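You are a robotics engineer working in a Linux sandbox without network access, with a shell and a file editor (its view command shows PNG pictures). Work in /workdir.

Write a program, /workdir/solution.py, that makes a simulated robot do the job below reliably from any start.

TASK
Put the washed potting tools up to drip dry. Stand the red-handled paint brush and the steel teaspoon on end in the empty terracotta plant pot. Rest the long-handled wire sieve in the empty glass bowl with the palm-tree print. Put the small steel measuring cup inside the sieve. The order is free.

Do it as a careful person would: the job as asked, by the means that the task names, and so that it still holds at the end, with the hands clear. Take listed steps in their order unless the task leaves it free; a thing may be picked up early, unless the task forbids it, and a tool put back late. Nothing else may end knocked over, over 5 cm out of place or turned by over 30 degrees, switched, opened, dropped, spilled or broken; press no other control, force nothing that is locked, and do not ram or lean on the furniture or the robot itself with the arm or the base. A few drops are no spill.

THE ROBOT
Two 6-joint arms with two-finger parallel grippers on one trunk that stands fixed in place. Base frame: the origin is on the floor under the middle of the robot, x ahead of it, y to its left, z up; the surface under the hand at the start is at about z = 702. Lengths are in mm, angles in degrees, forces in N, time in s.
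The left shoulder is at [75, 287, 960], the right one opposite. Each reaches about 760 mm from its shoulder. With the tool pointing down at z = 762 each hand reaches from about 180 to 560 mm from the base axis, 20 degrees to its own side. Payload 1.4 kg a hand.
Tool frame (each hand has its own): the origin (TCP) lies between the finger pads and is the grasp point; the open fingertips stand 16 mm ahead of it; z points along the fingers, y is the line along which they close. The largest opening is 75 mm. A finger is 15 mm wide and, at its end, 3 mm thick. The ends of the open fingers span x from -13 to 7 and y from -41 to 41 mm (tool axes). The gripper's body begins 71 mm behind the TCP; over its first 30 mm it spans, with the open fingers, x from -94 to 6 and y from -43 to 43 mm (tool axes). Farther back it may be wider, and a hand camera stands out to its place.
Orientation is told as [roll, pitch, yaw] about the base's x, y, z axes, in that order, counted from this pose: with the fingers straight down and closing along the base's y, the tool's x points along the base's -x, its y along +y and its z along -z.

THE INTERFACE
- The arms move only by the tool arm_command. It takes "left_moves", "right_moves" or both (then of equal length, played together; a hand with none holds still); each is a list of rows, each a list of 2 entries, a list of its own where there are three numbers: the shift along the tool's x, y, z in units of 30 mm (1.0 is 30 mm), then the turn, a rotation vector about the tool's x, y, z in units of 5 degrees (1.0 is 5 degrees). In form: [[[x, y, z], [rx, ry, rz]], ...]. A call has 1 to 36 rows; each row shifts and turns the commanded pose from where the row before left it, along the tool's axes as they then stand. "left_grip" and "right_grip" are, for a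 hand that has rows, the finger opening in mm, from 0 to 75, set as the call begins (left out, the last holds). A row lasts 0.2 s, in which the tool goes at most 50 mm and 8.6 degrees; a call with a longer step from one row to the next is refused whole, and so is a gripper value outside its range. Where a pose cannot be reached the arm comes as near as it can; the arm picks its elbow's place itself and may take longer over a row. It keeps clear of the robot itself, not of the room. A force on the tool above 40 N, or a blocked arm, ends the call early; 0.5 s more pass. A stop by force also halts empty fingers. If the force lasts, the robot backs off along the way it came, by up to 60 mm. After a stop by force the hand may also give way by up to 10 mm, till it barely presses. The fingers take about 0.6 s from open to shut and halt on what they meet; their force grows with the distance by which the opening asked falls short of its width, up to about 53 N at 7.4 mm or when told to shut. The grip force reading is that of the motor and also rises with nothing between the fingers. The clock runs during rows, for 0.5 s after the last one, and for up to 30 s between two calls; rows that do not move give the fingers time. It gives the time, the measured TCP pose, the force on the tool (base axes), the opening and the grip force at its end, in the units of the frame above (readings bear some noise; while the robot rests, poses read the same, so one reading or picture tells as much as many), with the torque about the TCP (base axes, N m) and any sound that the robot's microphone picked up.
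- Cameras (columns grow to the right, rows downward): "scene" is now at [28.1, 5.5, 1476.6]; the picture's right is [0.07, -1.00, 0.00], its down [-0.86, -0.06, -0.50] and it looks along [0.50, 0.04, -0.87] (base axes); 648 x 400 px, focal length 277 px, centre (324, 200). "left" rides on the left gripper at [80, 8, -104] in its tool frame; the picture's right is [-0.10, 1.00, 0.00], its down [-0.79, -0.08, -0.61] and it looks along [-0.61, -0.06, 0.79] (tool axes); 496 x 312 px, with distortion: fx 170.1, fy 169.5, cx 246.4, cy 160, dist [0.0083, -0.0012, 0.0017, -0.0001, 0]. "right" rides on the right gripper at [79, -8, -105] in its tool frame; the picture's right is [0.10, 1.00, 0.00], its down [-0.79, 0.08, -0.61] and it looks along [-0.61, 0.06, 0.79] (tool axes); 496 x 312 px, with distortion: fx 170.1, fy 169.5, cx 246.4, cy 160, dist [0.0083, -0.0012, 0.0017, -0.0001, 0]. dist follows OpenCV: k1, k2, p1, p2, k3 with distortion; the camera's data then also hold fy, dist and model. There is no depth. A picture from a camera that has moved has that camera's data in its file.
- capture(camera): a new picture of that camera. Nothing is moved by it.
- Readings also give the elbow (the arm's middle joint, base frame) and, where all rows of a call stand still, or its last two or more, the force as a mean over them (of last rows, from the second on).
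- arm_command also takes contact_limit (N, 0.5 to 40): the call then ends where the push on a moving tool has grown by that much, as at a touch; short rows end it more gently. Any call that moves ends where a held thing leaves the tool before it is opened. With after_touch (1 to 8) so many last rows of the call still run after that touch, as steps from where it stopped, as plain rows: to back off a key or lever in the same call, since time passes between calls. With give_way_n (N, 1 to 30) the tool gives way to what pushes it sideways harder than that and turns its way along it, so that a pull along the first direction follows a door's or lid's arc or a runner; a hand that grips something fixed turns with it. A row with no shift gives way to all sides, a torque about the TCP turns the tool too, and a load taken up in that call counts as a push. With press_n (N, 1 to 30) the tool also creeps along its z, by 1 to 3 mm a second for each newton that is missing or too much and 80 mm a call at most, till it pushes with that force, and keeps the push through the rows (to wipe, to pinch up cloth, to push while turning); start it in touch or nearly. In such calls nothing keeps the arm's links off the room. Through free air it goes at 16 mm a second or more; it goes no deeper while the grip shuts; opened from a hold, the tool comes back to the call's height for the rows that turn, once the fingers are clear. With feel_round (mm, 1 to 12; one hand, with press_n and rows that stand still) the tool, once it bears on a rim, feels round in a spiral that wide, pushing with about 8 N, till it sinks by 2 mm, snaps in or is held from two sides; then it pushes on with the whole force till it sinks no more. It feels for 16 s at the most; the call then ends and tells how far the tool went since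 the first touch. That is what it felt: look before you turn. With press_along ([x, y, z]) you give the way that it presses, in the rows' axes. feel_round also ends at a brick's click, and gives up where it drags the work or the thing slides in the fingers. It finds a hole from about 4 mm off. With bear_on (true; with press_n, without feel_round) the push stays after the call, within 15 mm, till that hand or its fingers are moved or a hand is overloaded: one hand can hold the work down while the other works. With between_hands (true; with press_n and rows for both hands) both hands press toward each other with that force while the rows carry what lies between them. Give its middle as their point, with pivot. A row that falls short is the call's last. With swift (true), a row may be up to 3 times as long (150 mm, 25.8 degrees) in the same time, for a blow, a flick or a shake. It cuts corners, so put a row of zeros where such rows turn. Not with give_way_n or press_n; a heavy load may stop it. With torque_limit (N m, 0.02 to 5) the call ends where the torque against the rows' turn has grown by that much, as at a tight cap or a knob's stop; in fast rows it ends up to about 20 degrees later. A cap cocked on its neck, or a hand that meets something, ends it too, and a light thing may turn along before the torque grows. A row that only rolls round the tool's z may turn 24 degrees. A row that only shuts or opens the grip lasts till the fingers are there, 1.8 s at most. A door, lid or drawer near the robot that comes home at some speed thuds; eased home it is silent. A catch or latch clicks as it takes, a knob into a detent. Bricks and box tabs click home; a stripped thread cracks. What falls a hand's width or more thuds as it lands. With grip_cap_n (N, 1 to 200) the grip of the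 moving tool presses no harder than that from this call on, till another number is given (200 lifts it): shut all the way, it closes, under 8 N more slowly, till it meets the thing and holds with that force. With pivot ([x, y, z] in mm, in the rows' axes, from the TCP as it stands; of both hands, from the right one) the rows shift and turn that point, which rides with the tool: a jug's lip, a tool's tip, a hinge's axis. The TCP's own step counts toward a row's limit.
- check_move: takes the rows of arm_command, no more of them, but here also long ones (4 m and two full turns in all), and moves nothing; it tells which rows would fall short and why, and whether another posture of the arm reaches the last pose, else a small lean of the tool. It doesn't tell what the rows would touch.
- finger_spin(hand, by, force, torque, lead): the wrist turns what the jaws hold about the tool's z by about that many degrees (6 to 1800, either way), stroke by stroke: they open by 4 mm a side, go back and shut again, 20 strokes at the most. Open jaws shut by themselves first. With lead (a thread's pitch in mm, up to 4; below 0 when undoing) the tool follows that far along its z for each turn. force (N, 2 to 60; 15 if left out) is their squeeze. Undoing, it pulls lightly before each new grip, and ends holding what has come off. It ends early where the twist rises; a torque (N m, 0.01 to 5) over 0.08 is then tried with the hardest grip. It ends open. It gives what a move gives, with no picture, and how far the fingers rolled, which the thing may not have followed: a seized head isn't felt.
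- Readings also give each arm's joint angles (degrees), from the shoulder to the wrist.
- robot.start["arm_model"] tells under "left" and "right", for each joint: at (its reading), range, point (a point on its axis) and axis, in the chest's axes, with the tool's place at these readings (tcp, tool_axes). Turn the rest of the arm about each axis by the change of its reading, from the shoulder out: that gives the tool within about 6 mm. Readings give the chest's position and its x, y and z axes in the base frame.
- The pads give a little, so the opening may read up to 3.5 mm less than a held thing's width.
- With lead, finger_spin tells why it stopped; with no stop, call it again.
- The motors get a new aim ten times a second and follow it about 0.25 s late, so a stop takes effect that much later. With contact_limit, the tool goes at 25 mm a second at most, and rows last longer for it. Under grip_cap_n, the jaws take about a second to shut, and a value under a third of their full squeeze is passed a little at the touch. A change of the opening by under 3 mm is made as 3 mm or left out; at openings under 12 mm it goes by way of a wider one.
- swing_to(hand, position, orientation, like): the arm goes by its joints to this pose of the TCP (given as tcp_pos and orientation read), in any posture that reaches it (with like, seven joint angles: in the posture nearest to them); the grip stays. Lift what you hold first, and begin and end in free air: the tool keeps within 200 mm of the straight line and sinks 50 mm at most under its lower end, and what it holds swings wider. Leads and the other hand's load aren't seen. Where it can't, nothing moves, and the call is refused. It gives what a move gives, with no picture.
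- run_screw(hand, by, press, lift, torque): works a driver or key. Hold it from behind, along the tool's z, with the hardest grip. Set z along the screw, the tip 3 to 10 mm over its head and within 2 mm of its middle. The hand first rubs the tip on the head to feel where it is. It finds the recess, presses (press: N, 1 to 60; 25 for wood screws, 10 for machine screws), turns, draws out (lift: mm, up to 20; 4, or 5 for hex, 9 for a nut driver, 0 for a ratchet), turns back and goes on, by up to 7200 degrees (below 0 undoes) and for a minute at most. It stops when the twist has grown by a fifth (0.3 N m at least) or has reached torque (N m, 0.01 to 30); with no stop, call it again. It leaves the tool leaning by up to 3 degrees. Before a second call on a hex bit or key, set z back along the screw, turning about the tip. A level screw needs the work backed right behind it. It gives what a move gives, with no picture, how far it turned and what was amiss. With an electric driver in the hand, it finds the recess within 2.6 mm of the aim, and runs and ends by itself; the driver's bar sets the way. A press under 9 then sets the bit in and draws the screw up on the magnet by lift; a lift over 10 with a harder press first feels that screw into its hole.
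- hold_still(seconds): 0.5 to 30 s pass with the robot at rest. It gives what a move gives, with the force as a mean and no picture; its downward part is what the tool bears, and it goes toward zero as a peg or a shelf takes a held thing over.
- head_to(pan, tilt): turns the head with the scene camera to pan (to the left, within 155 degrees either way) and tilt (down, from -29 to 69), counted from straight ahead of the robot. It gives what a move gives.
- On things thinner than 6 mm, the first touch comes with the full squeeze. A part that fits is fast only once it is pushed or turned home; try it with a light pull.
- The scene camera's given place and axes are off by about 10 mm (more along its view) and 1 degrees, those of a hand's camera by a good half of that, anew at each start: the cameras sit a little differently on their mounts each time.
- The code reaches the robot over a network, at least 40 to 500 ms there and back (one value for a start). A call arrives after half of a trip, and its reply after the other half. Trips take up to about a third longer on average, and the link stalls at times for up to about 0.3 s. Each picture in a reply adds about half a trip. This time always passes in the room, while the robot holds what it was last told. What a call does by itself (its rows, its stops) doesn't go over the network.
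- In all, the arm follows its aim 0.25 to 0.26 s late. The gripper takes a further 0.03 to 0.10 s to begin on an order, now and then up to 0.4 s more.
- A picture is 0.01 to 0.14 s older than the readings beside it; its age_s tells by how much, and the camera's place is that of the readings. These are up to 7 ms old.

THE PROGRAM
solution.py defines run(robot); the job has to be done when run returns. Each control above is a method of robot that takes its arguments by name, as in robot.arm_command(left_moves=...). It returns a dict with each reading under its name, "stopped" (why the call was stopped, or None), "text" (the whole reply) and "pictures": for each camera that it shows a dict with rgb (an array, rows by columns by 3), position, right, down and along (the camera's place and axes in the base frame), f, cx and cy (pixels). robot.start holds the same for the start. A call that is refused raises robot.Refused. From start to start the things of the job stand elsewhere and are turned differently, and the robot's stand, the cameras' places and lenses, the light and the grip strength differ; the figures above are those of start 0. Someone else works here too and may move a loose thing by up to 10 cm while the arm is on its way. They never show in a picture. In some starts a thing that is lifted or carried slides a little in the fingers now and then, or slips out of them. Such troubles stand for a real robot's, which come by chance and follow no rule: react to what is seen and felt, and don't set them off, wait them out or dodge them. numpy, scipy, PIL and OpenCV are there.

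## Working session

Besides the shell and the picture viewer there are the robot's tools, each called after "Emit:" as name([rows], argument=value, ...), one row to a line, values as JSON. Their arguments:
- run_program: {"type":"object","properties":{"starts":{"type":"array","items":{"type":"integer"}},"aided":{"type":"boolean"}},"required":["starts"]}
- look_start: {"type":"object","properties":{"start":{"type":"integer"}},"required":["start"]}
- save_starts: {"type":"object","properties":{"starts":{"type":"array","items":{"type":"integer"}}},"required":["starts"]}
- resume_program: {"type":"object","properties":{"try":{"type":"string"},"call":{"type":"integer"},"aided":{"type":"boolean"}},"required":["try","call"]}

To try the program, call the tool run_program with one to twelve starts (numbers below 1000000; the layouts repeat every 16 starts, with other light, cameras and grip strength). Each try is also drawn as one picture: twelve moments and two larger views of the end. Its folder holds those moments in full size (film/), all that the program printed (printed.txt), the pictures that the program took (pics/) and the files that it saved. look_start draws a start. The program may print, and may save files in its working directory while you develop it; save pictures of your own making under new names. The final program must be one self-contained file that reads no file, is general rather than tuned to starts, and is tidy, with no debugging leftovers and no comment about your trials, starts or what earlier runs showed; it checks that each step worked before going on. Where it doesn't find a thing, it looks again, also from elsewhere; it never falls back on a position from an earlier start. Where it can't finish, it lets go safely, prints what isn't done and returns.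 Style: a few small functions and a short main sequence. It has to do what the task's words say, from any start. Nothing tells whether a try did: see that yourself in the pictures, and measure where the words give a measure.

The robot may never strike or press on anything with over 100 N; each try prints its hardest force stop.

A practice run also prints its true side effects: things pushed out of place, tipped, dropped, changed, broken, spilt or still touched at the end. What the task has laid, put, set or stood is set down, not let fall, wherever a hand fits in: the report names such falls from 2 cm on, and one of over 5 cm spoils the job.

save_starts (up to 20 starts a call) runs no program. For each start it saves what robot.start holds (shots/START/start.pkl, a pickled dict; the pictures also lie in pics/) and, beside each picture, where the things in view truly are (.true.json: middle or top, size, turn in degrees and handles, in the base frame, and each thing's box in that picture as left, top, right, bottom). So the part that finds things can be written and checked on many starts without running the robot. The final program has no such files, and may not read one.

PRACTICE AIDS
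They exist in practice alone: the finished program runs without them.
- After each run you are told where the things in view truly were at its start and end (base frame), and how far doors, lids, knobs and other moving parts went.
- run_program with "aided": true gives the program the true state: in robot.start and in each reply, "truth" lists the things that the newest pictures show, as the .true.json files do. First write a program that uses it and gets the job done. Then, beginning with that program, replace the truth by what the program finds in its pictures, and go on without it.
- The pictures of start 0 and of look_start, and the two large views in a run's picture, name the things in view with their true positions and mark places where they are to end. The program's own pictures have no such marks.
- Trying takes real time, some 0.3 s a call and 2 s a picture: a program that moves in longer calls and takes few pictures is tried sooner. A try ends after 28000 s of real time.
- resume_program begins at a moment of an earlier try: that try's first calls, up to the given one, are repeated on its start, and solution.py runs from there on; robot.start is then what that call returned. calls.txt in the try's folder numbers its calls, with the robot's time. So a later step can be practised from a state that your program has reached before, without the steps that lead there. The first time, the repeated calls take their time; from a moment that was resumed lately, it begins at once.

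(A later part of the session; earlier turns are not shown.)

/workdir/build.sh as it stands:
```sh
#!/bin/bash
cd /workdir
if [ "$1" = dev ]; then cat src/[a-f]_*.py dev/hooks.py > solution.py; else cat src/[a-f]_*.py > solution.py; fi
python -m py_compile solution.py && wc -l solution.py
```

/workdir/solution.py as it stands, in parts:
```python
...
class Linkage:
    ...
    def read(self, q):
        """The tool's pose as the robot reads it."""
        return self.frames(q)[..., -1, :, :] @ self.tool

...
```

Emit:
run_program(starts=[81,79], aided=true)

```text
start 81: the program ran to its end; ended at 387 s after 175 calls; force stops 0; side effects: none; picture: runs/026_start81/film.png
truly, at the start (base frame, mm): paint brush middle [340.0, -254.0, 710.0], turned 110.0 degrees; clay plant pot middle [497.0, -283.0, 759.0], turned 5.0 degrees; teaspoon middle [447.0, -49.0, 709.0], turned 85.0 degrees; sieve middle [389.0, 197.0, 748.0], turned -171.0 degrees; medium palm-print bowl middle [570.0, -50.0, 742.0], turned -90.0 degrees; measuring cup middle [302.0, -24.0, 728.0], turned -83.0 degrees
truly, at the end (base frame, mm): paint brush middle [352.0, -248.0, 710.0], turned -121.0 degrees; clay plant pot middle [497.0, -283.0, 759.0], turned 5.0 degrees; teaspoon middle [446.0, -48.0, 709.0], turned 99.0 degrees; sieve middle [381.0, 193.0, 738.0], turned -164.0 degrees; medium palm-print bowl middle [570.0, -50.0, 742.0], turned -90.0 degrees; measuring cup middle [302.0, -24.0, 728.0], turned -83.0 degrees; flour scoop middle [320.0, -550.0, 723.0], turned -90.0 degrees; wooden spoon middle [420.0, -550.0, 710.0], turned -90.0 degrees; small nursery pot middle [330.0, -780.0, 744.0], turned -90.0 degrees
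truly, parts that move: left table drawer slides from 0 (shut) to 300 (open) mm: 0 at the start, 0 to 0 on the way, 0 at the end; right table drawer slides from 0 (shut) to 300 (open) mm: 0 at the start, 0 to 0 on the way, 0 at the end; kitchen scale tare button slides from 0 (shut) to 2 (open) mm: -0 at the start, -0 to -0 on the way, -0 at the end

start 79: the program ran to its end; ended at 403 s after 178 calls; force stops 0; side effects: none; picture: runs/026_start79/film.png
truly, at the start (base frame, mm): paint brush middle [256.0, -255.0, 710.0], turned 106.0 degrees; clay plant pot middle [417.0, -243.0, 759.0], turned 95.0 degrees; teaspoon middle [370.0, 20.0, 709.0], turned -90.0 degrees; sieve middle [339.0, 299.0, 748.0], turned 123.0 degrees; medium palm-print bowl middle [520.0, 0.0, 742.0], turned -90.0 degrees; measuring cup middle [280.0, 8.0, 728.0], turned -90.0 degrees
truly, at the end (base frame, mm): paint brush middle [273.0, -223.0, 710.0], turned -102.0 degrees; clay plant pot middle [417.0, -243.0, 759.0], turned 95.0 degrees; teaspoon middle [368.0, 22.0, 709.0], turned 61.0 degrees; sieve middle [326.0, 292.0, 741.0], turned 137.0 degrees; medium palm-print bowl middle [520.0, 0.0, 742.0], turned -90.0 degrees; measuring cup middle [280.0, 8.0, 728.0], turned -90.0 degrees; flour scoop middle [270.0, -500.0, 723.0], turned -90.0 degrees; wooden spoon middle [370.0, -500.0, 710.0], turned -90.0 degrees; small nursery pot middle [280.0, -730.0, 744.0], turned -90.0 degrees; plain glass tumbler middle [565.0, 475.0, 745.0], turned -20.0 degrees
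truly, parts that move: kitchen scale tare button slides from 0 (shut) to 2 (open) mm: -0 at the start, -0 to -0 on the way, -0 at the end; right table drawer slides from 0 (shut) to 300 (open) mm: 0 at the start, 0 to 0 on the way, 0 at the end
```

```bash
cd /workdir && ./build.sh && wc -l solution.py && awk 'length>120' solution.py | wc -l && python -c "import ast;ast.parse(open('solution.py').read())" && grep -nE "open\(|pickle|truth|imwrite|\.save|debug|DEBUG|start [0-9]|trial" solution.py | head -20
```

```text
1177 solution.py
1177 solution.py
0
```

```bash
cd /workdir && sed -n 1,330p solution.py
```

```text
"""Puts the potting tools up to dry: brush and teaspoon on end in the plant pot, the sieve in
the palm-print bowl and the measuring cup in the sieve.

The cameras and arms are first calibrated on the grain of the table.  Things are found by fitting
their outlines to several pictures.  Then one utensil at a time is planned for, moved and looked
for again, till each is seen in its vessel.

Lengths are in mm and angles in degrees.  Poses are 4 x 4 matrices, mostly stacks of them."""
import itertools
from contextlib import suppress

import cv2
import numpy as np
from scipy.optimize import least_squares
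from scipy.spatial import cKDTree
from scipy.spatial.transform import Rotation

TABLE = 702.0
TRUNK = 185.0  # the gripper has to stay ahead of this to clear the robot's body
SIDE = {"left": 1, "right": -1}
X, Y, Z = np.eye(3)
DOWN = np.diag([-1.0, 1.0, -1.0, 1.0])  # the tool with its fingers straight down


# ------------------------------------------------------------------ geometry

def pose(shift=(0, 0, 0), turn=(0, 0, 0)):
    """The pose with this shift and this rotation vector."""
    shift, turn = np.broadcast_arrays(shift, np.radians(turn))
    T = np.tile(np.eye(4), shift.shape[:-1] + (1, 1))
    T[..., :3, :3] = Rotation.from_rotvec(turn.reshape(-1, 3).copy()).as_matrix().reshape(turn.shape + (3,))
    T[..., :3, 3] = shift
    return T


def turned(axis, angle):
    return pose(turn=np.multiply.outer(angle, axis))


def raised(T, height):
    return pose(np.multiply.outer(height, Z)) @ T


def framed(origin, axes):
    T = pose(origin)
    T[:3, :3] = Rotation.from_matrix(np.transpose(axes)).as_matrix()
    return T


def inverse(T):
    return np.linalg.inv(T)


def place(T):
    return T[..., :3, 3]


def turn_of(T):
    turn = Rotation.from_matrix(T[..., :3, :3].reshape(-1, 3, 3)).as_rotvec(degrees=True)
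    return turn.reshape(T.shape[:-2] + (3,))


def moved(T, points):
    return points @ np.swapaxes(T[..., :3, :3], -1, -2) + T[..., None, :3, 3]


def heading(v):
    return np.degrees(np.arctan2(v[..., 1], v[..., 0]))


def length(v):
    return np.linalg.norm(v, axis=-1)


def combinations(*values):
    """One array for each list of values, together running through all their combinations."""
    return np.array(list(itertools.product(*values)), float).T


def block(x, y, z):
    return combinations(x, y, z).T


def strung(corners, step):
    """Evenly spaced rows along the straight lines through the given rows."""
    corners = np.array(corners, float)
    run = np.r_[0, np.cumsum(length(np.diff(corners, axis=0)))]
    along = np.linspace(0, run[-1], int(run[-1] / step) + 2)
    return np.transpose([np.interp(along, run, column) for column in corners.T])


def ring(radius, z, count):
    angle = np.linspace(0, 2 * np.pi, count, endpoint=False)
    return np.c_[radius * np.cos(angle), radius * np.sin(angle), np.full(count, z)]


class Linkage:
    """The kinematics of one arm, with the errors of its readings."""
    JOINTS = [0, 1, 3, 4, 5, 6]  # those of the seven readings that change

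    def __init__(self, start, hand):
        model, chest = start["arm_model"][hand], framed(start["chest position"], start["chest axes"])
        self.at, self.range, points, axes = (
            np.array(model[key], float)[self.JOINTS] for key in ("at", "range", "point", "axis"))
        self.points = moved(chest, points)
        self.shoulder = self.points[0]
        self.axes = axes @ chest[:3, :3].T / length(axes)[:, None]
        self.tool = chest @ framed(model["tcp"], model["tool_axes"])
        self.errors = np.zeros(15)  # joint zeros, shift of the base, the camera on its mount

    def frames(self, q):
        """How far each link has moved since the start, at these joint angles."""
        steps = pose(self.points) @ pose(turn=(q - self.at)[..., None] * self.axes) @ pose(-self.points)
        return np.stack(list(itertools.accumulate(np.moveaxis(steps, -3, 0), np.matmul)), -3)

    def read(self, q):
        """The tool's pose as the robot reads it."""
        return self.frames(q)[..., -1, :, :] @ self.tool

    def true(self, q):
        """The tool's pose as it really is."""
        return pose(self.errors[6:9]) @ self.read(q + self.errors[:6])

    def joints(self, q):
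        """Where the joints are, and their axes."""
        frames = pose(self.errors[6:9]) @ self.frames(q + self.errors[:6])
        turn = frames[..., :3, :3]
        return (turn @ self.points[..., None])[..., 0] + place(frames), (turn @ self.axes[..., None])[..., 0]

    def solve(self, goal):
        """Joint angles (elbow up) for true tool poses, and the degrees that each posture has to
        spare.  Those are below zero where the pose is out of reach and only come near."""
        square = np.array([0, 0, 90, 0, 90, 0]) - self.errors[:6]  # forearm and tool straight ahead
        points, axes = self.joints(square)
        points[4, 2] = points[5, 2]  # where the last two axes cross
        motion = goal @ inverse(self.true(square))
        wrist = moved(motion, points[4:5])[..., 0, :] - points[0]
        yaw = heading(wrist)
        rest = (turned(Z, -yaw) @ motion)[..., :3, :3]
        pitch = np.arctan2(-rest[..., 2, 0], rest[..., 0, 0])
        cant = np.arcsin(rest[..., 1, 0].clip(-1, 1))
        roll = np.arctan2(-rest[..., 1, 2], rest[..., 1, 1])
        post, upper, fore, hand = np.diff(points[:5], axis=0) @ [1, 0, -1j]  # in the arm's plane
        span = length(wrist[..., :2]) - 1j * wrist[..., 2] - post - hand * np.exp(1j * pitch)
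        fold = (abs(span) ** 2 - abs(upper) ** 2 - abs(fore) ** 2) / (2 * abs(upper * fore))
        elbow = np.arccos(fold.clip(-1, 0.985)) - np.angle(fore / upper)
        shoulder = np.angle(span / (upper + fore * np.exp(1j * elbow)))
        angles = np.stack([np.radians(yaw), shoulder, elbow, pitch - shoulder - elbow, cant, roll], -1)
        q = square + np.degrees(angles) * axes.sum(1).round()
        spare = np.minimum(q - self.range[:, 0], self.range[:, 1] - q).min(-1)
        return q.clip(*(self.range + [1, -1]).T), np.minimum(spare - 1, (0.985 - fold) * 100)

    def posture(self, goal):
        """Joint angles that bring the tool to the goal's place, turned as nearly right as can be."""
        for _ in range(5):
            q = self.solve(goal)[0]
            goal = pose(place(goal) - place(self.true(q))) @ self.true(q)
        return q


# ------------------------------------------------------------------ cameras

def blur(image, sigma):
    return cv2.GaussianBlur(image, (0, 0), sigma)


def tints(rgb, sigma):
    """Red over green and green over blue as logarithms, and where they could be wood's."""
    red, green, blue = np.moveaxis(np.log(blur(rgb.astype(np.float32), sigma) + 6), -1, 0)
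    warm, yellow = red - green, green - blue
    return warm, yellow, (warm > 0.08) & (yellow > 0.7 * warm) & (red > np.log(50))


def cues(rgb, line_width):
    """Maps of a picture that are 1 on one kind of surface each, and 0 on others."""
    warm, yellow, wood = tints(rgb, 0.6)
    warm = warm - np.median(np.r_[warm[wood], [0.38] * 999])  # the wood serves as the white balance
    yellow = yellow - np.median(np.r_[yellow[wood], [0.58] * 999])
    red, light = warm - 0.7 * yellow, np.log(rgb.sum(2, dtype=np.float32) + 30)
    odd = np.abs(blur(light, 0.5) - cv2.medianBlur(np.uint8(light * 37), line_width) / np.float32(37))
    maps = {"red": red / 0.7 - 0.3, "clay": red / 0.2 - 0.2, "steel": -(warm + yellow) / 0.8,
            "dark": np.median(light) - blur(light, 0.6), "line": blur(odd, 0.7) / 0.2 - 0.1,
            "wood": cv2.erode(np.float32(tints(rgb, 1.2)[2]), np.ones((5, 5)), borderValue=0), "light": light / 7}
    return {name: np.float32(values.clip(0, 1)) for name, values in maps.items()}


class View:
    """One picture, with the pose of its camera and the posture of the arm that carries it."""

    def __init__(self, picture, hand=None, q=None):
        self.cues, self.hand, self.q = cues(np.asarray(picture["rgb"]), 9 if hand else 5), hand, q
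        self.given = self.pose = framed(picture["position"], [picture[axis] for axis in ("right", "down", "along")])
        self.focal = float(picture["f"]), float(picture.get("fy", picture["f"]))
        self.centre = float(picture["cx"]) - 0.5, float(picture["cy"]) - 0.5
        self.dist = [float(k) for k in picture.get("dist", [0] * 4)[:4]]

    def local(self, points):
        """The points in the camera's frame."""
        return (points - place(self.pose)) @ self.pose[:3, :3]

    def pixels(self, local):
        """Where points, given in the camera's frame, appear."""
        depth = np.maximum(local[..., 2], 1)
        x, y = (np.clip(local[..., i] / depth, -2, 2) for i in (0, 1))
        if any(self.dist):
            k1, k2, p1, p2 = self.dist
            r = x * x + y * y
            swell = 1 + r * (k1 + k2 * r) + 2 * p1 * y + 2 * p2 * x
            x, y = x * swell + p2 * r, y * swell + p1 * r
        return [np.float32(v * f + c) for v, f, c in zip((x, y), self.focal, self.centre)]

    def sample(self, image, local):
        """The image's values at a two-dimensional array of points; NaN where they are not seen."""
        return cv2.remap(image, *self.pixels(local), cv2.INTER_LINEAR, borderValue=np.nan)

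    def hide(self, points, margin=2):
        """Blanks out the convex body with these points."""
        local = self.local(points)
        if local[:, 2].min() > 20:
            hull = cv2.convexHull(np.stack(self.pixels(local), -1).round().astype(np.int32))
            for image in self.cues.values():
                cv2.fillConvexPoly(image, hull, np.nan)
                cv2.polylines(image, [hull], True, np.nan, 2 * margin)


def table_grid(step, low=(150, -600), high=(850, 600)):
    x, y = np.meshgrid(*(np.arange(a, b, step) for a, b in zip(low, high)), indexing="ij")
    return np.stack([x, y, np.full(x.shape, TABLE)], -1)


def grain(view, grid):
    """The wood grain as from straight above, and where it is seen well."""
    offset = grid - place(view.pose)
    steep = length(offset[..., :2]) < 1.3 * -offset[..., 2]
    seen = np.float32((view.sample(view.cues["wood"], view.local(grid)) > 0.99) & steep)
    light = 7 * np.nan_to_num(view.sample(view.cues["light"], view.local(grid))) * seen
    fine, coarse = (blur(light, sigma) / (blur(seen, sigma) + 1e-4) for sigma in (0.8, 5))
    return np.clip(fine - coarse, -0.08, 0.08) * seen, seen


def grain_matches(views, reach, step=1.5, half=18):
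    """Patches of grain found in two views: the views' numbers and the directions of sight."""
    grid = table_grid(step)
    maps, seen = zip(*(grain(view, grid) for view in views))
    full = [cv2.blur(s, (2 * half + 1,) * 2) > 0.85 for s in seen]
    far, found = half + int(reach / step), []
    for i, j in itertools.combinations(range(len(views)), 2):
        for r, c in np.argwhere((full[i] & full[j])[far:-far:half, far:-far:half]) * half + far:
            score = cv2.matchTemplate(maps[j][r - far:r + far + 1, c - far:c + far + 1],
                                      maps[i][r - half:r + half + 1, c - half:c + half + 1], cv2.TM_CCOEFF_NORMED)
            a, b = np.unravel_index(score.argmax(), score.shape)
            if score[a, b] > 0.5 and 0 < min(a, b) and max(a, b) < len(score) - 1:
                peak = [(s[0] - s[2]) / (2 * (s[0] - 2 * s[1] + s[2]) - 1e-9)
                        for s in (score[a - 1:a + 2, b], score[a, b - 1:b + 2])]
                shift = np.r_[np.add([a, b], peak) - (far - half), 0] * step
                found.append(([i, j], [views[i].local(grid[r, c]), views[j].local(grid[r, c] + shift)]))
    return np.array([f[0] for f in found], int).reshape(-1, 2), np.reshape([f[1] for f in found], (-1, 2, 3))


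def hand_camera(link, q, given):
    """The true pose of a hand's camera."""
    return link.true(q) @ inverse(link.read(q)) @ given @ pose(link.errors[9:12], link.errors[12:])


def calibrate(views, links):
    """Finds the errors of both arms and of the head camera (the first view) that make the wood
    grain agree in all views.  Gives the head camera's correction and each view's good matches."""
    arm_spread = [1.5, 1.5, 1.5, 3, 2, 2, 8, 8, 8, 4, 4, 4, 0.5, 0.5, 0.5]
    play = [[1.2] * 3 + [0.3] * 3 if view.hand else [8] * 3 + [0.8] * 3 for view in views]
    spread = np.r_[arm_spread, arm_spread, np.ravel(play)]
    given = np.array([view.given for view in views])

    def cameras(x):
        errors, poses = x * spread, given.copy()
        for hand, own in zip(links, errors[:30].reshape(2, 15)):
            links[hand].errors = own
            its = [i for i, view in enumerate(views) if view.hand == hand]
            poses[its] = hand_camera(links[hand], np.reshape([views[i].q for i in its], (-1, 6)), given[its])
        own = errors[30:].reshape(-1, 6)
        return poses @ pose(own[:, :3], own[:, 3:])

    def gaps(x):
        poses = cameras(x)[pairs]
        eye, way = place(poses), np.einsum("nkij,nkj->nki", poses[..., :3, :3], sights)
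        spots = eye[..., :2] + way[..., :2] * (TABLE - eye[..., 2:]) / way[..., 2:]
        return (spots[:, 0] - spots[:, 1]) * [1, 0.5]  # the grain runs along y and tells less there

    def misfit(x):
        gap = gaps(x)
        return np.r_[(gap / np.hypot(1, length(gap) / (reach / 5))[:, None]).ravel(), x]

    x = np.zeros(len(spread))
    for reach in (40, 15, 6):
        pairs, sights = grain_matches(views, reach)
        x = least_squares(misfit, x, max_nfev=10, ftol=1e-4).x
        for view, T in zip(views, cameras(x)):
            view.pose = T
    good = pairs[length(gaps(x)) < 1]
    return inverse(given[0]) @ views[0].pose, np.bincount(good.ravel(), minlength=len(views))


def find_clutter(views):
    """Points on top of whatever is not bare wood: no view sees the table through them."""
    grid = table_grid(5, high=(950, 600))
    others = [cv2.dilate(np.nan_to_num(np.max([view.cues[cue] for cue in ("clay", "steel", "line")], 0), nan=1),
                         np.ones((5, 5))) for view in views]
    solid = np.ones(grid.shape[:2], bool)
    for _ in range(8):
        for view, other in zip(views, others):
            solid &= ~(view.sample(other, view.local(grid)) < 0.4)
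        grid[solid] += 12 * Z
    return grid[grid[..., 2] > TABLE + 12]


# ------------------------------------------------------------------ things

def edge(cue, half, inner=-2.0, outer=2.5):
    """Pairs of points on both sides of an outline, given by its left half from back to front.
    The cue is stronger at the first point of each pair."""
    line = strung(half, 6)
    out = np.cross(Z, np.gradient(line, axis=0))
    pairs = line[:, None] + (out / length(out)[:, None])[:, None] * [[inner], [outer]]
    pairs[:, 0, 1] = np.maximum(pairs[:, 0, 1], 0)
    return [(cue, np.r_[pairs, pairs * [1, -1, 1]])]


def wire(cue, half, gap=4.0):
    """Pairs of points on a thin line and to each side of it."""
    return edge(cue, half, 0, gap) + edge(cue, half, 0, -gap)
```

Emit:
run_program(starts=[110,111,112,113,114,115,116,117,118,119])

```text
start 110: the program ran to its end; ended at 496 s after 205 calls; force stops 0; side effects: none; picture: runs/027_start110/film.png
truly, at the start (base frame, mm): paint brush middle [351.0, -162.0, 710.0], turned 102.0 degrees; clay plant pot middle [487.0, -125.0, 759.0], turned -91.0 degrees; teaspoon middle [420.0, 70.0, 709.0], turned -90.0 degrees; sieve middle [392.0, 349.0, 748.0], turned 79.0 degrees; medium palm-print bowl middle [570.0, 50.0, 742.0], turned -90.0 degrees; measuring cup middle [323.0, 59.0, 728.0], turned -68.0 degrees; left table drawer middle [455.0, 207.0, 597.0], slid to 0.0 (shut 0.0, open 300.0)
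truly, at the end (base frame, mm): paint brush middle [481.0, -84.0, 809.0], turned -85.0 degrees; clay plant pot middle [487.0, -125.0, 759.0], turned -91.0 degrees; teaspoon middle [501.0, -149.0, 774.0], turned -21.0 degrees; sieve middle [564.0, 112.0, 775.0], turned 94.0 degrees; medium palm-print bowl middle [570.0, 50.0, 742.0], turned -90.0 degrees; measuring cup middle [527.0, 15.0, 781.0], turned -143.0 degrees; flour scoop middle [320.0, -450.0, 723.0], turned -90.0 degrees; small nursery pot middle [330.0, -680.0, 744.0], turned -90.0 degrees; wooden spoon middle [420.0, -450.0, 710.0], turned -90.0 degrees; kitchen scale tare button middle [549.0, -480.0, 721.0], slid to -0.0 (shut 0.0, open 2.0)
truly, parts that move: left table drawer slides from 0 (shut) to 300 (open) mm: 0 at the start, 0 to 0 on the way, 0 at the end; kitchen scale tare button slides from 0 (shut) to 2 (open) mm: -0 at the start, -0 to -0 on the way, -0 at the end; right table drawer slides from 0 (shut) to 300 (open) mm: 0 at the start, 0 to 0 on the way, 0 at the end
A step failed: stopped in row 6 (right hand): the held thing left the tool; the commanded pose is now the measured one

start 111: the program ran to its end; ended at 429 s after 176 calls; force stops 0; side effects: none; picture: runs/027_start111/film.png
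truly, at the start (base frame, mm): paint brush middle [256.0, -255.0, 710.0], turned 106.0 degrees; clay plant pot middle [417.0, -243.0, 759.0], turned 95.0 degrees; teaspoon middle [370.0, 20.0, 709.0], turned -90.0 degrees; sieve middle [339.0, 299.0, 748.0], turned 123.0 degrees; medium palm-print bowl middle [520.0, 0.0, 742.0], turned -90.0 degrees; measuring cup middle [280.0, 8.0, 728.0], turned -90.0 degrees; left table drawer middle [405.0, 157.0, 597.0], slid to 0.0 (shut 0.0, open 300.0)
truly, at the end (base frame, mm): paint brush middle [443.0, -256.0, 811.0], turned 151.0 degrees; clay plant pot middle [417.0, -243.0, 759.0], turned 95.0 degrees; teaspoon middle [444.0, -257.0, 777.0], turned -36.0 degrees; sieve middle [468.0, 36.0, 777.0], turned 145.0 degrees; medium palm-print bowl middle [520.0, 0.0, 742.0], turned -90.0 degrees; measuring cup middle [479.0, -30.0, 776.0], turned -148.0 degrees; flour scoop middle [270.0, -500.0, 723.0], turned -90.0 degrees; wooden spoon middle [370.0, -500.0, 710.0], turned -90.0 degrees; small nursery pot middle [280.0, -730.0, 744.0], turned -90.0 degrees; kitchen scale tare button middle [499.0, -530.0, 721.0], slid to -0.0 (shut 0.0, open 2.0); right table drawer middle [405.0, -438.0, 597.0], slid to 0.0 (shut 0.0, open 300.0); plain glass tumbler middle [565.0, 475.0, 745.0], turned -20.0 degrees
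truly, parts that move: left table drawer slides from 0 (shut) to 300 (open) mm: 0 at the start, 0 to 0 on the way, 0 at the end; kitchen scale tare button slides from 0 (shut) to 2 (open) mm: -0 at the start, -0 to -0 on the way, -0 at the end; right table drawer slides from 0 (shut) to 300 (open) mm: 0 at the start, 0 to 0 on the way, 0 at the end

start 112: the program ran to its end; ended at 693 s after 319 calls; force stops 0; side effects: none; picture: runs/027_start112/film.png
truly, at the start (base frame, mm): paint brush middle [303.0, -252.0, 710.0], turned -88.0 degrees; clay plant pot middle [480.0, -293.0, 759.0], turned -70.0 degrees; teaspoon middle [378.0, -4.0, 709.0], turned 84.0 degrees; sieve middle [388.0, 296.0, 748.0], turned 99.0 degrees; medium palm-print bowl middle [520.0, -50.0, 742.0], turned -90.0 degrees; measuring cup middle [272.0, -10.0, 728.0], turned 68.0 degrees; left table drawer middle [405.0, 107.0, 597.0], slid to 0.0 (shut 0.0, open 300.0)
truly, at the end (base frame, mm): paint brush middle [505.0, -316.0, 808.0], turned 136.0 degrees; clay plant pot middle [480.0, -293.0, 759.0], turned -70.0 degrees; teaspoon middle [503.0, -313.0, 774.0], turned 131.0 degrees; sieve middle [469.0, -13.0, 776.0], turned 144.0 degrees; medium palm-print bowl middle [520.0, -50.0, 742.0], turned -90.0 degrees; measuring cup middle [486.0, -93.0, 777.0], turned -146.0 degrees; flour scoop middle [270.0, -550.0, 723.0], turned -90.0 degrees; wooden spoon middle [370.0, -550.0, 710.0], turned -90.0 degrees; small nursery pot middle [280.0, -780.0, 744.0], turned -90.0 degrees; plain glass tumbler middle [565.0, 425.0, 745.0], turned -20.0 degrees
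truly, parts that move: left table drawer slides from 0 (shut) to 300 (open) mm: 0 at the start, 0 to 0 on the way, 0 at the end; kitchen scale tare button slides from 0 (shut) to 2 (open) mm: -0 at the start, -0 to -0 on the way, -0 at the end; right table drawer slides from 0 (shut) to 300 (open) mm: 0 at the start, 0 to 0 on the way, 0 at the end
A step failed: stopped in row 6 (right hand): the held thing left the tool; the commanded pose is now the measured one
A step failed: the fingers did not take the measuring cup properly
A step failed: the fingers did not take the measuring cup properly

start 113: the program ran to its end; ended at 398 s after 175 calls; force stops 0; side effects: none; picture: runs/027_start113/film.png
truly, at the start (base frame, mm): paint brush middle [340.0, -254.0, 710.0], turned 110.0 degrees; clay plant pot middle [497.0, -283.0, 759.0], turned 5.0 degrees; teaspoon middle [447.0, -49.0, 709.0], turned 85.0 degrees; sieve middle [389.0, 197.0, 748.0], turned -171.0 degrees; medium palm-print bowl middle [570.0, -50.0, 742.0], turned -90.0 degrees; measuring cup middle [302.0, -24.0, 728.0], turned -83.0 degrees
truly, at the end (base frame, mm): paint brush middle [531.0, -288.0, 809.0], turned 175.0 degrees; clay plant pot middle [497.0, -283.0, 759.0], turned 5.0 degrees; teaspoon middle [526.0, -285.0, 774.0], turned 171.0 degrees; sieve middle [518.0, -13.0, 776.0], turned 143.0 degrees; medium palm-print bowl middle [570.0, -50.0, 742.0], turned -90.0 degrees; measuring cup middle [523.0, -75.0, 777.0], turned -152.0 degrees; flour scoop middle [320.0, -550.0, 723.0], turned -90.0 degrees; wooden spoon middle [420.0, -550.0, 710.0], turned -90.0 degrees; small nursery pot middle [330.0, -780.0, 744.0], turned -90.0 degrees
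truly, parts that move: left table drawer slides from 0 (shut) to 300 (open) mm: 0 at the start, 0 to 0 on the way, 0 at the end; right table drawer slides from 0 (shut) to 300 (open) mm: 0 at the start, 0 to 0 on the way, 0 at the end; kitchen scale tare button slides from 0 (shut) to 2 (open) mm: -0 at the start, -0 to -0 on the way, -0 at the end

start 114: the program ran to its end; ended at 474 s after 194 calls; force stops 0; side effects: none; picture: runs/027_start114/film.png
truly, at the start (base frame, mm): paint brush middle [271.0, -174.0, 710.0], turned 95.0 degrees; clay plant pot middle [470.0, -159.0, 759.0], turned 115.0 degrees; teaspoon middle [375.0, 99.0, 709.0], turned 92.0 degrees; sieve middle [450.0, 280.0, 748.0], turned 0.0 degrees; medium palm-print bowl middle [520.0, 50.0, 742.0], turned -90.0 degrees; measuring cup middle [280.0, 58.0, 728.0], turned -90.0 degrees; left table drawer middle [405.0, 207.0, 597.0], slid to 0.0 (shut 0.0, open 300.0); small palm-print bowl middle [675.0, 225.0, 738.0], turned -70.0 degrees
truly, at the end (base frame, mm): paint brush middle [479.0, -196.0, 808.0], turned 108.0 degrees; clay plant pot middle [470.0, -159.0, 759.0], turned 115.0 degrees; teaspoon middle [488.0, -185.0, 775.0], turned 117.0 degrees; sieve middle [517.0, 112.0, 775.0], turned 91.0 degrees; medium palm-print bowl middle [520.0, 50.0, 742.0], turned -90.0 degrees; measuring cup middle [471.0, 19.0, 781.0], turned -144.0 degrees; flour scoop middle [270.0, -450.0, 723.0], turned -90.0 degrees; small nursery pot middle [280.0, -680.0, 744.0], turned -90.0 degrees; wooden spoon middle [370.0, -450.0, 710.0], turned -90.0 degrees; kitchen scale tare button middle [499.0, -480.0, 721.0], slid to -0.0 (shut 0.0, open 2.0); measuring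 jug middle [550.0, -650.0, 774.0], turned -70.0 degrees; plain glass tumbler middle [565.0, 525.0, 745.0], turned -20.0 degrees
truly, parts that move: left table drawer slides from 0 (shut) to 300 (open) mm: 0 at the start, 0 to 0 on the way, 0 at the end; kitchen scale tare button slides from 0 (shut) to 2 (open) mm: -0 at the start, -0 to -0 on the way, -0 at the end; right table drawer slides from 0 (shut) to 300 (open) mm: 0 at the start, 0 to 0 on the way, 0 at the end

start 115: the program ran to its end; ended at 639 s after 289 calls; force stops 0; side effects: none; picture: runs/027_start115/film.png
truly, at the start (base frame, mm): paint brush middle [368.0, -189.0, 710.0], turned -121.0 degrees; clay plant pot middle [559.0, -240.0, 759.0], turned -162.0 degrees; teaspoon middle [470.0, 20.0, 709.0], turned -90.0 degrees; sieve middle [468.0, 224.0, 748.0], turned -1.0 degrees; medium palm-print bowl middle [620.0, 0.0, 742.0], turned -90.0 degrees; measuring cup middle [341.0, 34.0, 728.0], turned -85.0 degrees
truly, at the end (base frame, mm): paint brush middle [597.0, -236.0, 807.0], turned -170.0 degrees; clay plant pot middle [559.0, -240.0, 759.0], turned -162.0 degrees; teaspoon middle [579.0, -209.0, 776.0], turned -95.0 degrees; sieve middle [578.0, -43.0, 773.0], turned -136.0 degrees; medium palm-print bowl middle [622.0, 1.0, 742.0], turned -90.0 degrees; measuring cup middle [577.0, -5.0, 773.0], turned -173.0 degrees; flour scoop middle [370.0, -500.0, 723.0], turned -90.0 degrees; wooden spoon middle [470.0, -500.0, 710.0], turned -90.0 degrees; small nursery pot middle [380.0, -730.0, 744.0], turned -90.0 degrees
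truly, parts that move: left table drawer slides from 0 (shut) to 300 (open) mm: 0 at the start, 0 to 0 on the way, 0 at the end; right table drawer slides from 0 (shut) to 300 (open) mm: 0 at the start, 0 to 0 on the way, 0 at the end; kitchen scale tare button slides from 0 (shut) to 2 (open) mm: -0 at the start, -0 to -0 on the way, -0 at the end

start 116: the program ran to its end; ended at 486 s after 223 calls; force stops 0; side effects: none; picture: runs/027_start116/film.png
truly, at the start (base frame, mm): paint brush middle [340.0, -209.0, 710.0], turned -63.0 degrees; clay plant pot middle [527.0, -208.0, 759.0], turned -143.0 degrees; teaspoon middle [430.0, 33.0, 709.0], turned 81.0 degrees; sieve middle [500.0, 230.0, 748.0], turned 0.0 degrees; medium palm-print bowl middle [570.0, 0.0, 742.0], turned -90.0 degrees; measuring cup middle [304.0, 27.0, 728.0], turned -70.0 degrees
truly, at the end (base frame, mm): paint brush middle [531.0, -246.0, 807.0], turned 99.0 degrees; clay plant pot middle [527.0, -208.0, 759.0], turned -143.0 degrees; teaspoon middle [546.0, -237.0, 776.0], turned 128.0 degrees; sieve middle [515.0, -31.0, 776.0], turned -153.0 degrees; medium palm-print bowl middle [570.0, 0.0, 742.0], turned -90.0 degrees; measuring cup middle [537.0, -42.0, 774.0], turned -125.0 degrees; flour scoop middle [320.0, -500.0, 723.0], turned -90.0 degrees; wooden spoon middle [420.0, -500.0, 710.0], turned -90.0 degrees; small nursery pot middle [330.0, -730.0, 744.0], turned -90.0 degrees; kitchen scale tare button middle [549.0, -530.0, 721.0], slid to -0.0 (shut 0.0, open 2.0)
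truly, parts that move: kitchen scale tare button slides from 0 (shut) to 2 (open) mm: -0 at the start, -0 to -0 on the way, -0 at the end; left table drawer slides from 0 (shut) to 300 (open) mm: 0 at the start, 0 to 0 on the way, 0 at the end; right table drawer slides from 0 (shut) to 300 (open) mm: 0 at the start, 0 to 0 on the way, 0 at the end
A step failed: things are not where they were

start 117: the program ran to its end; ended at 663 s after 282 calls; force stops 0; side effects: none; picture: runs/027_start117/film.png
truly, at the start (base frame, mm): paint brush middle [433.0, -215.0, 710.0], turned -103.0 degrees; clay plant pot middle [646.0, -289.0, 759.0], turned -172.0 degrees; teaspoon middle [519.0, -17.0, 709.0], turned 103.0 degrees; sieve middle [504.0, 245.0, 748.0], turned -5.0 degrees; medium palm-print bowl middle [670.0, 0.0, 742.0], turned -90.0 degrees; measuring cup middle [389.0, 17.0, 728.0], turned -86.0 degrees; flour scoop middle [420.0, -500.0, 723.0], turned -90.0 degrees; wooden spoon middle [520.0, -500.0, 710.0], turned -90.0 degrees; small nursery pot middle [430.0, -730.0, 744.0], turned -90.0 degrees
truly, at the end (base frame, mm): paint brush middle [680.0, -272.0, 805.0], turned -153.0 degrees; clay plant pot middle [646.0, -289.0, 759.0], turned -172.0 degrees; teaspoon middle [566.0, 9.0, 709.0], turned 104.0 degrees; sieve middle [617.0, 11.0, 775.0], turned 152.0 degrees; medium palm-print bowl middle [673.0, -17.0, 742.0], turned -76.0 degrees; measuring cup middle [663.0, -74.0, 780.0], turned -116.0 degrees; flour scoop middle [420.0, -500.0, 723.0], turned -90.0 degrees; wooden spoon middle [520.0, -500.0, 710.0], turned -90.0 degrees; small nursery pot middle [430.0, -730.0, 744.0], turned -90.0 degrees
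truly, parts that move: left table drawer slides from 0 (shut) to 300 (open) mm: 0 at the start, 0 to 0 on the way, 0 at the end; right table drawer slides from 0 (shut) to 300 (open) mm: 0 at the start, 0 to 0 on the way, 0 at the end; kitchen scale tare button slides from 0 (shut) to 2 (open) mm: -0 at the start, -0 to -0 on the way, -0 at the end
A step failed: the fingers did not take the teaspoon properly
Not done: the teaspoon is not seen in the plant pot.

start 118: the program ran to its end; ended at 582 s after 262 calls; force stops 0; side effects: none; picture: runs/027_start118/film.png
truly, at the start (base frame, mm): paint brush middle [370.0, -180.0, 710.0], turned -90.0 degrees; clay plant pot middle [528.0, -222.0, 759.0], turned -41.0 degrees; teaspoon middle [420.0, 20.0, 709.0], turned -90.0 degrees; sieve middle [500.0, 230.0, 748.0], turned 0.0 degrees; medium palm-print bowl middle [570.0, 0.0, 742.0], turned -90.0 degrees; measuring cup middle [310.0, 39.0, 728.0], turned -67.0 degrees; left table drawer middle [455.0, 157.0, 597.0], slid to 0.0 (shut 0.0, open 300.0)
truly, at the end (base frame, mm): paint brush middle [535.0, -180.0, 810.0], turned -99.0 degrees; clay plant pot middle [528.0, -222.0, 759.0], turned -41.0 degrees; teaspoon middle [538.0, -253.0, 775.0], turned 133.0 degrees; sieve middle [568.0, 62.0, 775.0], turned 91.0 degrees; medium palm-print bowl middle [570.0, 0.0, 742.0], turned -90.0 degrees; measuring cup middle [523.0, -32.0, 780.0], turned -152.0 degrees; flour scoop middle [320.0, -500.0, 723.0], turned -90.0 degrees; wooden spoon middle [420.0, -500.0, 710.0], turned -90.0 degrees; small nursery pot middle [330.0, -730.0, 744.0], turned -90.0 degrees; kitchen scale tare button middle [549.0, -530.0, 721.0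], slid to -0.0 (shut 0.0, open 2.0)
truly, parts that move: left table drawer slides from 0 (shut) to 300 (open) mm: 0 at the start, 0 to 0 on the way, 0 at the end; kitchen scale tare button slides from 0 (shut) to 2 (open) mm: -0 at the start, -0 to -0 on the way, -0 at the end; right table drawer slides from 0 (shut) to 300 (open) mm: 0 at the start, 0 to 0 on the way, 0 at the end
A step failed: the fingers did not take the brush properly
A step failed: stopped in row 6 (right hand): the held thing left the tool; the commanded pose is now the measured one

start 119: the program ran to its end; ended at 418 s after 197 calls; force stops 0; side effects: none; picture: runs/027_start119/film.png
truly, at the start (base frame, mm): paint brush middle [356.0, -296.0, 710.0], turned -102.0 degrees; clay plant pot middle [509.0, -294.0, 759.0], turned -70.0 degrees; teaspoon middle [468.0, 4.0, 709.0], turned 103.0 degrees; sieve middle [459.0, 188.0, 748.0], turned -176.0 degrees; medium palm-print bowl middle [620.0, -50.0, 742.0], turned -90.0 degrees; measuring cup middle [380.0, -42.0, 728.0], turned -90.0 degrees
truly, at the end (base frame, mm): paint brush middle [580.0, -294.0, 807.0], turned -132.0 degrees; clay plant pot middle [553.0, -324.0, 759.0], turned -72.0 degrees; teaspoon middle [556.0, -358.0, 775.0], turned 147.0 degrees; sieve middle [565.0, -20.0, 776.0], turned 151.0 degrees; medium palm-print bowl middle [620.0, -50.0, 742.0], turned -90.0 degrees; measuring cup middle [575.0, -73.0, 773.0], turned -153.0 degrees; flour scoop middle [370.0, -550.0, 723.0], turned -90.0 degrees; wooden spoon middle [470.0, -550.0, 710.0], turned -90.0 degrees; small nursery pot middle [380.0, -780.0, 744.0], turned -90.0 degrees
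truly, parts that move: left table drawer slides from 0 (shut) to 300 (open) mm: 0 at the start, 0 to 0 on the way, 0 at the end; right table drawer slides from 0 (shut) to 300 (open) mm: 0 at the start, 0 to 0 on the way, 0 at the end; kitchen scale tare button slides from 0 (shut) to 2 (open) mm: -0 at the start, -0 to -0 on the way, -0 at the end
```

View /workdir/runs/027_start117/film.png

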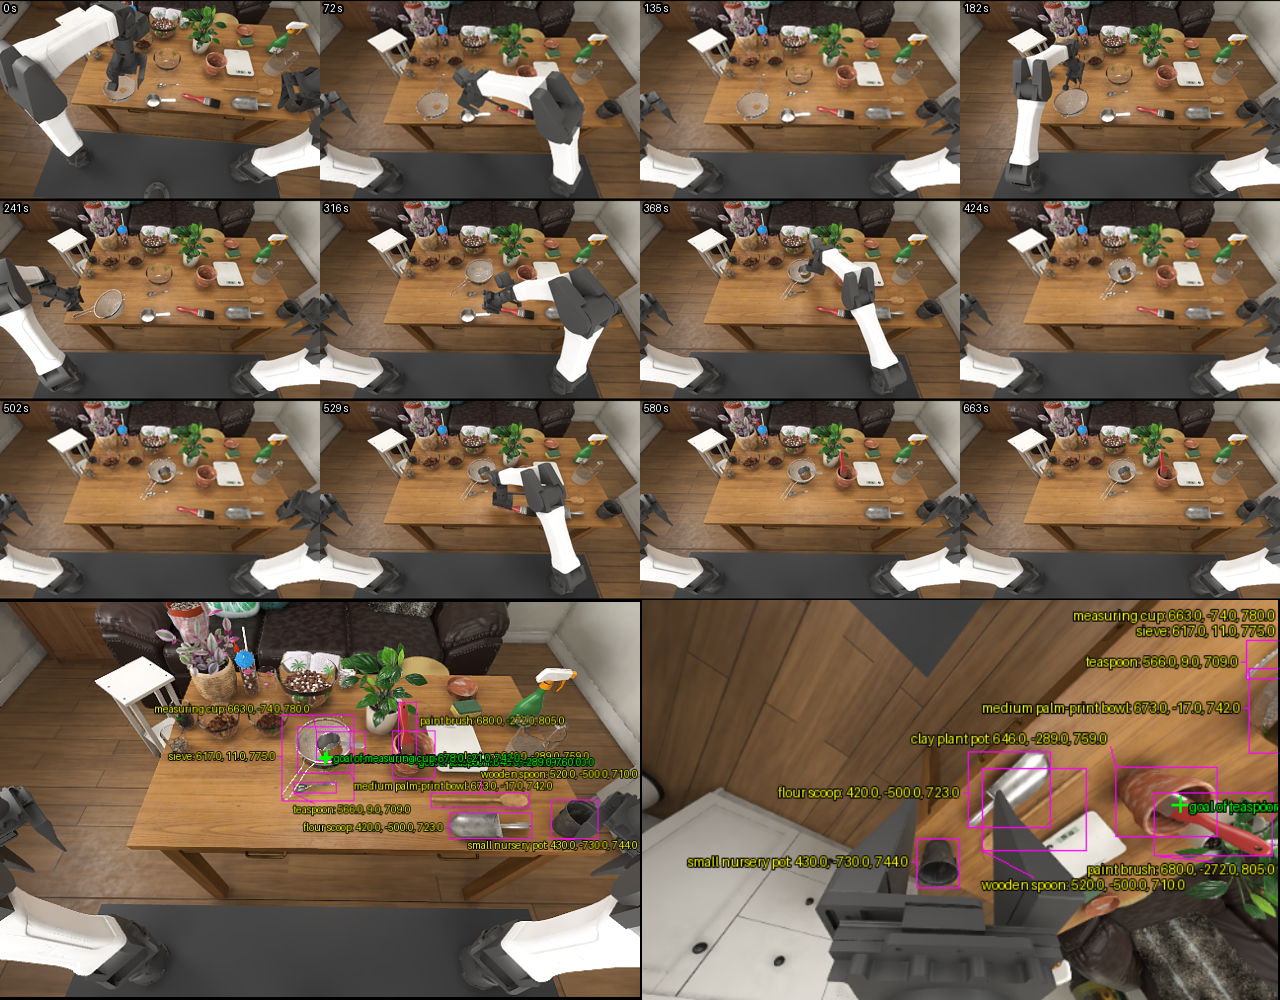

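```bash
cd /workdir && ls runs/027_start117 runs/027_start117/pics | head -150 && cat runs/027_start117/printed.txt && sed -n 1,300p runs/027_start117/calls.txt | cut -c1-150 | head -120
```

```text
runs/027_start117:
calls.txt
film
film.png
pics
printed.txt
solution.py

runs/027_start117/pics:
000_left.json
000_left.png
000_right.json
000_right.png
000_scene.json
000_scene.png
007_left.json
007_left.png
009_left.json
009_left.png
012_left.json
012_left.png
014_left.json
014_left.png
017_left.json
017_left.png
019_left.json
019_left.png
025_right.json
025_right.png
027_right.json
027_right.png
030_right.json
030_right.png
032_right.json
032_right.png
035_right.json
035_right.png
037_right.json
037_right.png
041_scene.json
041_scene.png
042_scene.json
042_scene.png
046_scene.json
046_scene.png
047_right.json
047_right.png
054_scene.json
054_scene.png
055_right.json
055_right.png
060_scene.json
060_scene.png
063_left.json
063_left.png
065_left.json
065_left.png
068_left.json
068_left.png
070_scene.json
070_scene.png
074_scene.json
074_scene.png
075_left.json
075_left.png
081_scene.json
081_scene.png
082_left.json
082_left.png
084_scene.json
084_scene.png
085_left.json
085_left.png
089_scene.json
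089_scene.png
090_left.json
090_left.png
096_scene.json
096_scene.png
100_scene.json
100_scene.png
102_left.json
102_left.png
104_left.json
104_left.png
107_left.json
107_left.png
109_scene.json
109_scene.png
113_scene.json
113_scene.png
114_left.json
114_left.png
120_scene.json
120_scene.png
121_left.json
121_left.png
123_scene.json
123_scene.png
124_left.json
124_left.png
126_scene.json
126_scene.png
127_left.json
127_left.png
133_scene.json
133_scene.png
137_scene.json
137_scene.png
139_left.json
139_left.png
141_left.json
141_left.png
144_left.json
144_left.png
146_scene.json
146_scene.png
149_scene.json
149_scene.png
150_right.json
150_right.png
156_scene.json
156_scene.png
157_right.json
157_right.png
159_scene.json
159_scene.png
160_right.json
160_right.png
162_scene.json
162_scene.png
163_right.json
163_right.png
165_scene.json
165_scene.png
166_right.json
166_right.png
168_scene.json
168_scene.png
169_right.json
169_right.png
175_scene.json
175_scene.png
177_scene.json
177_scene.png
178_right.json
178_right.png
180_scene.json
180_scene.png
181_right.json
A step failed: the fingers did not take the teaspoon properly
Not done: the teaspoon is not seen in the plant pot.
1 4.5 s arm_command
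2 7.7 s arm_command
3 8.9 s head_to
4 15.5 s arm_command
5 15.7 s capture
6 19.9 s arm_command
7 20.1 s capture
8 24.8 s arm_command
9 25.0 s capture
10 28.4 s arm_command
11 28.6 s capture
12 33.7 s arm_command
13 33.9 s capture
14 37.7 s arm_command
15 37.9 s capture
16 46.0 s arm_command
17 47.3 s arm_command
18 53.8 s arm_command
19 54.0 s capture
20 58.3 s arm_command
21 58.5 s capture
22 63.2 s arm_command
23 63.4 s capture
24 66.8 s arm_command
25 67.0 s capture
26 72.0 s arm_command
27 72.2 s capture
28 76.1 s arm_command
29 76.3 s capture
30 84.3 s arm_command
31 85.7 s arm_command
32 85.9 s capture
33 104.9 s capture
34 108.2 s arm_command
35 114.9 s arm_command
36 115.1 s capture
37 115.5 s capture
38 117.7 s arm_command
39 119.0 s arm_command
40 120.1 s arm_command
41 121.2 s arm_command
42 122.9 s arm_command
43 123.1 s capture
44 123.4 s capture
45 125.4 s arm_command
46 127.8 s arm_command
47 135.1 s arm_command
48 135.3 s capture
49 142.6 s arm_command
50 142.9 s capture
51 146.6 s arm_command
52 146.8 s capture
53 150.4 s arm_command
54 150.6 s capture
55 157.1 s arm_command
56 157.3 s capture
57 164.3 s arm_command
58 170.0 s arm_command
59 170.2 s capture
60 170.4 s capture
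61 173.1 s arm_command
62 174.4 s arm_command
63 175.5 s arm_command
64 176.6 s arm_command
65 178.3 s arm_command
66 178.5 s capture
67 178.9 s capture
68 181.6 s arm_command
69 181.8 s capture
70 182.1 s capture
71 190.3 s arm_command
72 192.0 s arm_command
73 192.2 s capture
74 192.6 s capture
75 194.3 s arm_command
76 195.4 s arm_command
77 196.7 s arm_command
78 198.1 s arm_command
79 199.2 s arm_command
80 199.4 s capture
81 201.2 s arm_command
82 203.6 s arm_command
83 207.5 s arm_command
84 207.7 s capture
85 213.6 s arm_command
86 213.8 s capture
87 217.7 s arm_command
88 217.8 s capture
89 221.8 s arm_command
90 222.0 s capture
91 226.0 s arm_command
92 226.2 s capture
93 233.5 s arm_command
94 240.4 s arm_command
95 240.6 s capture
96 241.0 s capture
97 243.6 s arm_command
98 244.9 s arm_command
99 246.0 s arm_command
100 247.2 s arm_command
101 248.9 s arm_command
102 249.1 s capture
103 249.4 s capture
104 251.8 s arm_command
105 252.0 s capture
106 252.3 s capture
107 260.4 s arm_command
108 260.6 s capture
109 260.9 s capture
110 263.1 s arm_command
111 265.0 s arm_command
112 266.3 s arm_command
113 267.4 s arm_command
114 268.5 s arm_command
115 268.7 s capture
116 270.6 s arm_command
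117 272.9 s arm_command
118 279.4 s arm_command
119 279.8 s capture
120 286.9 s arm_command
```

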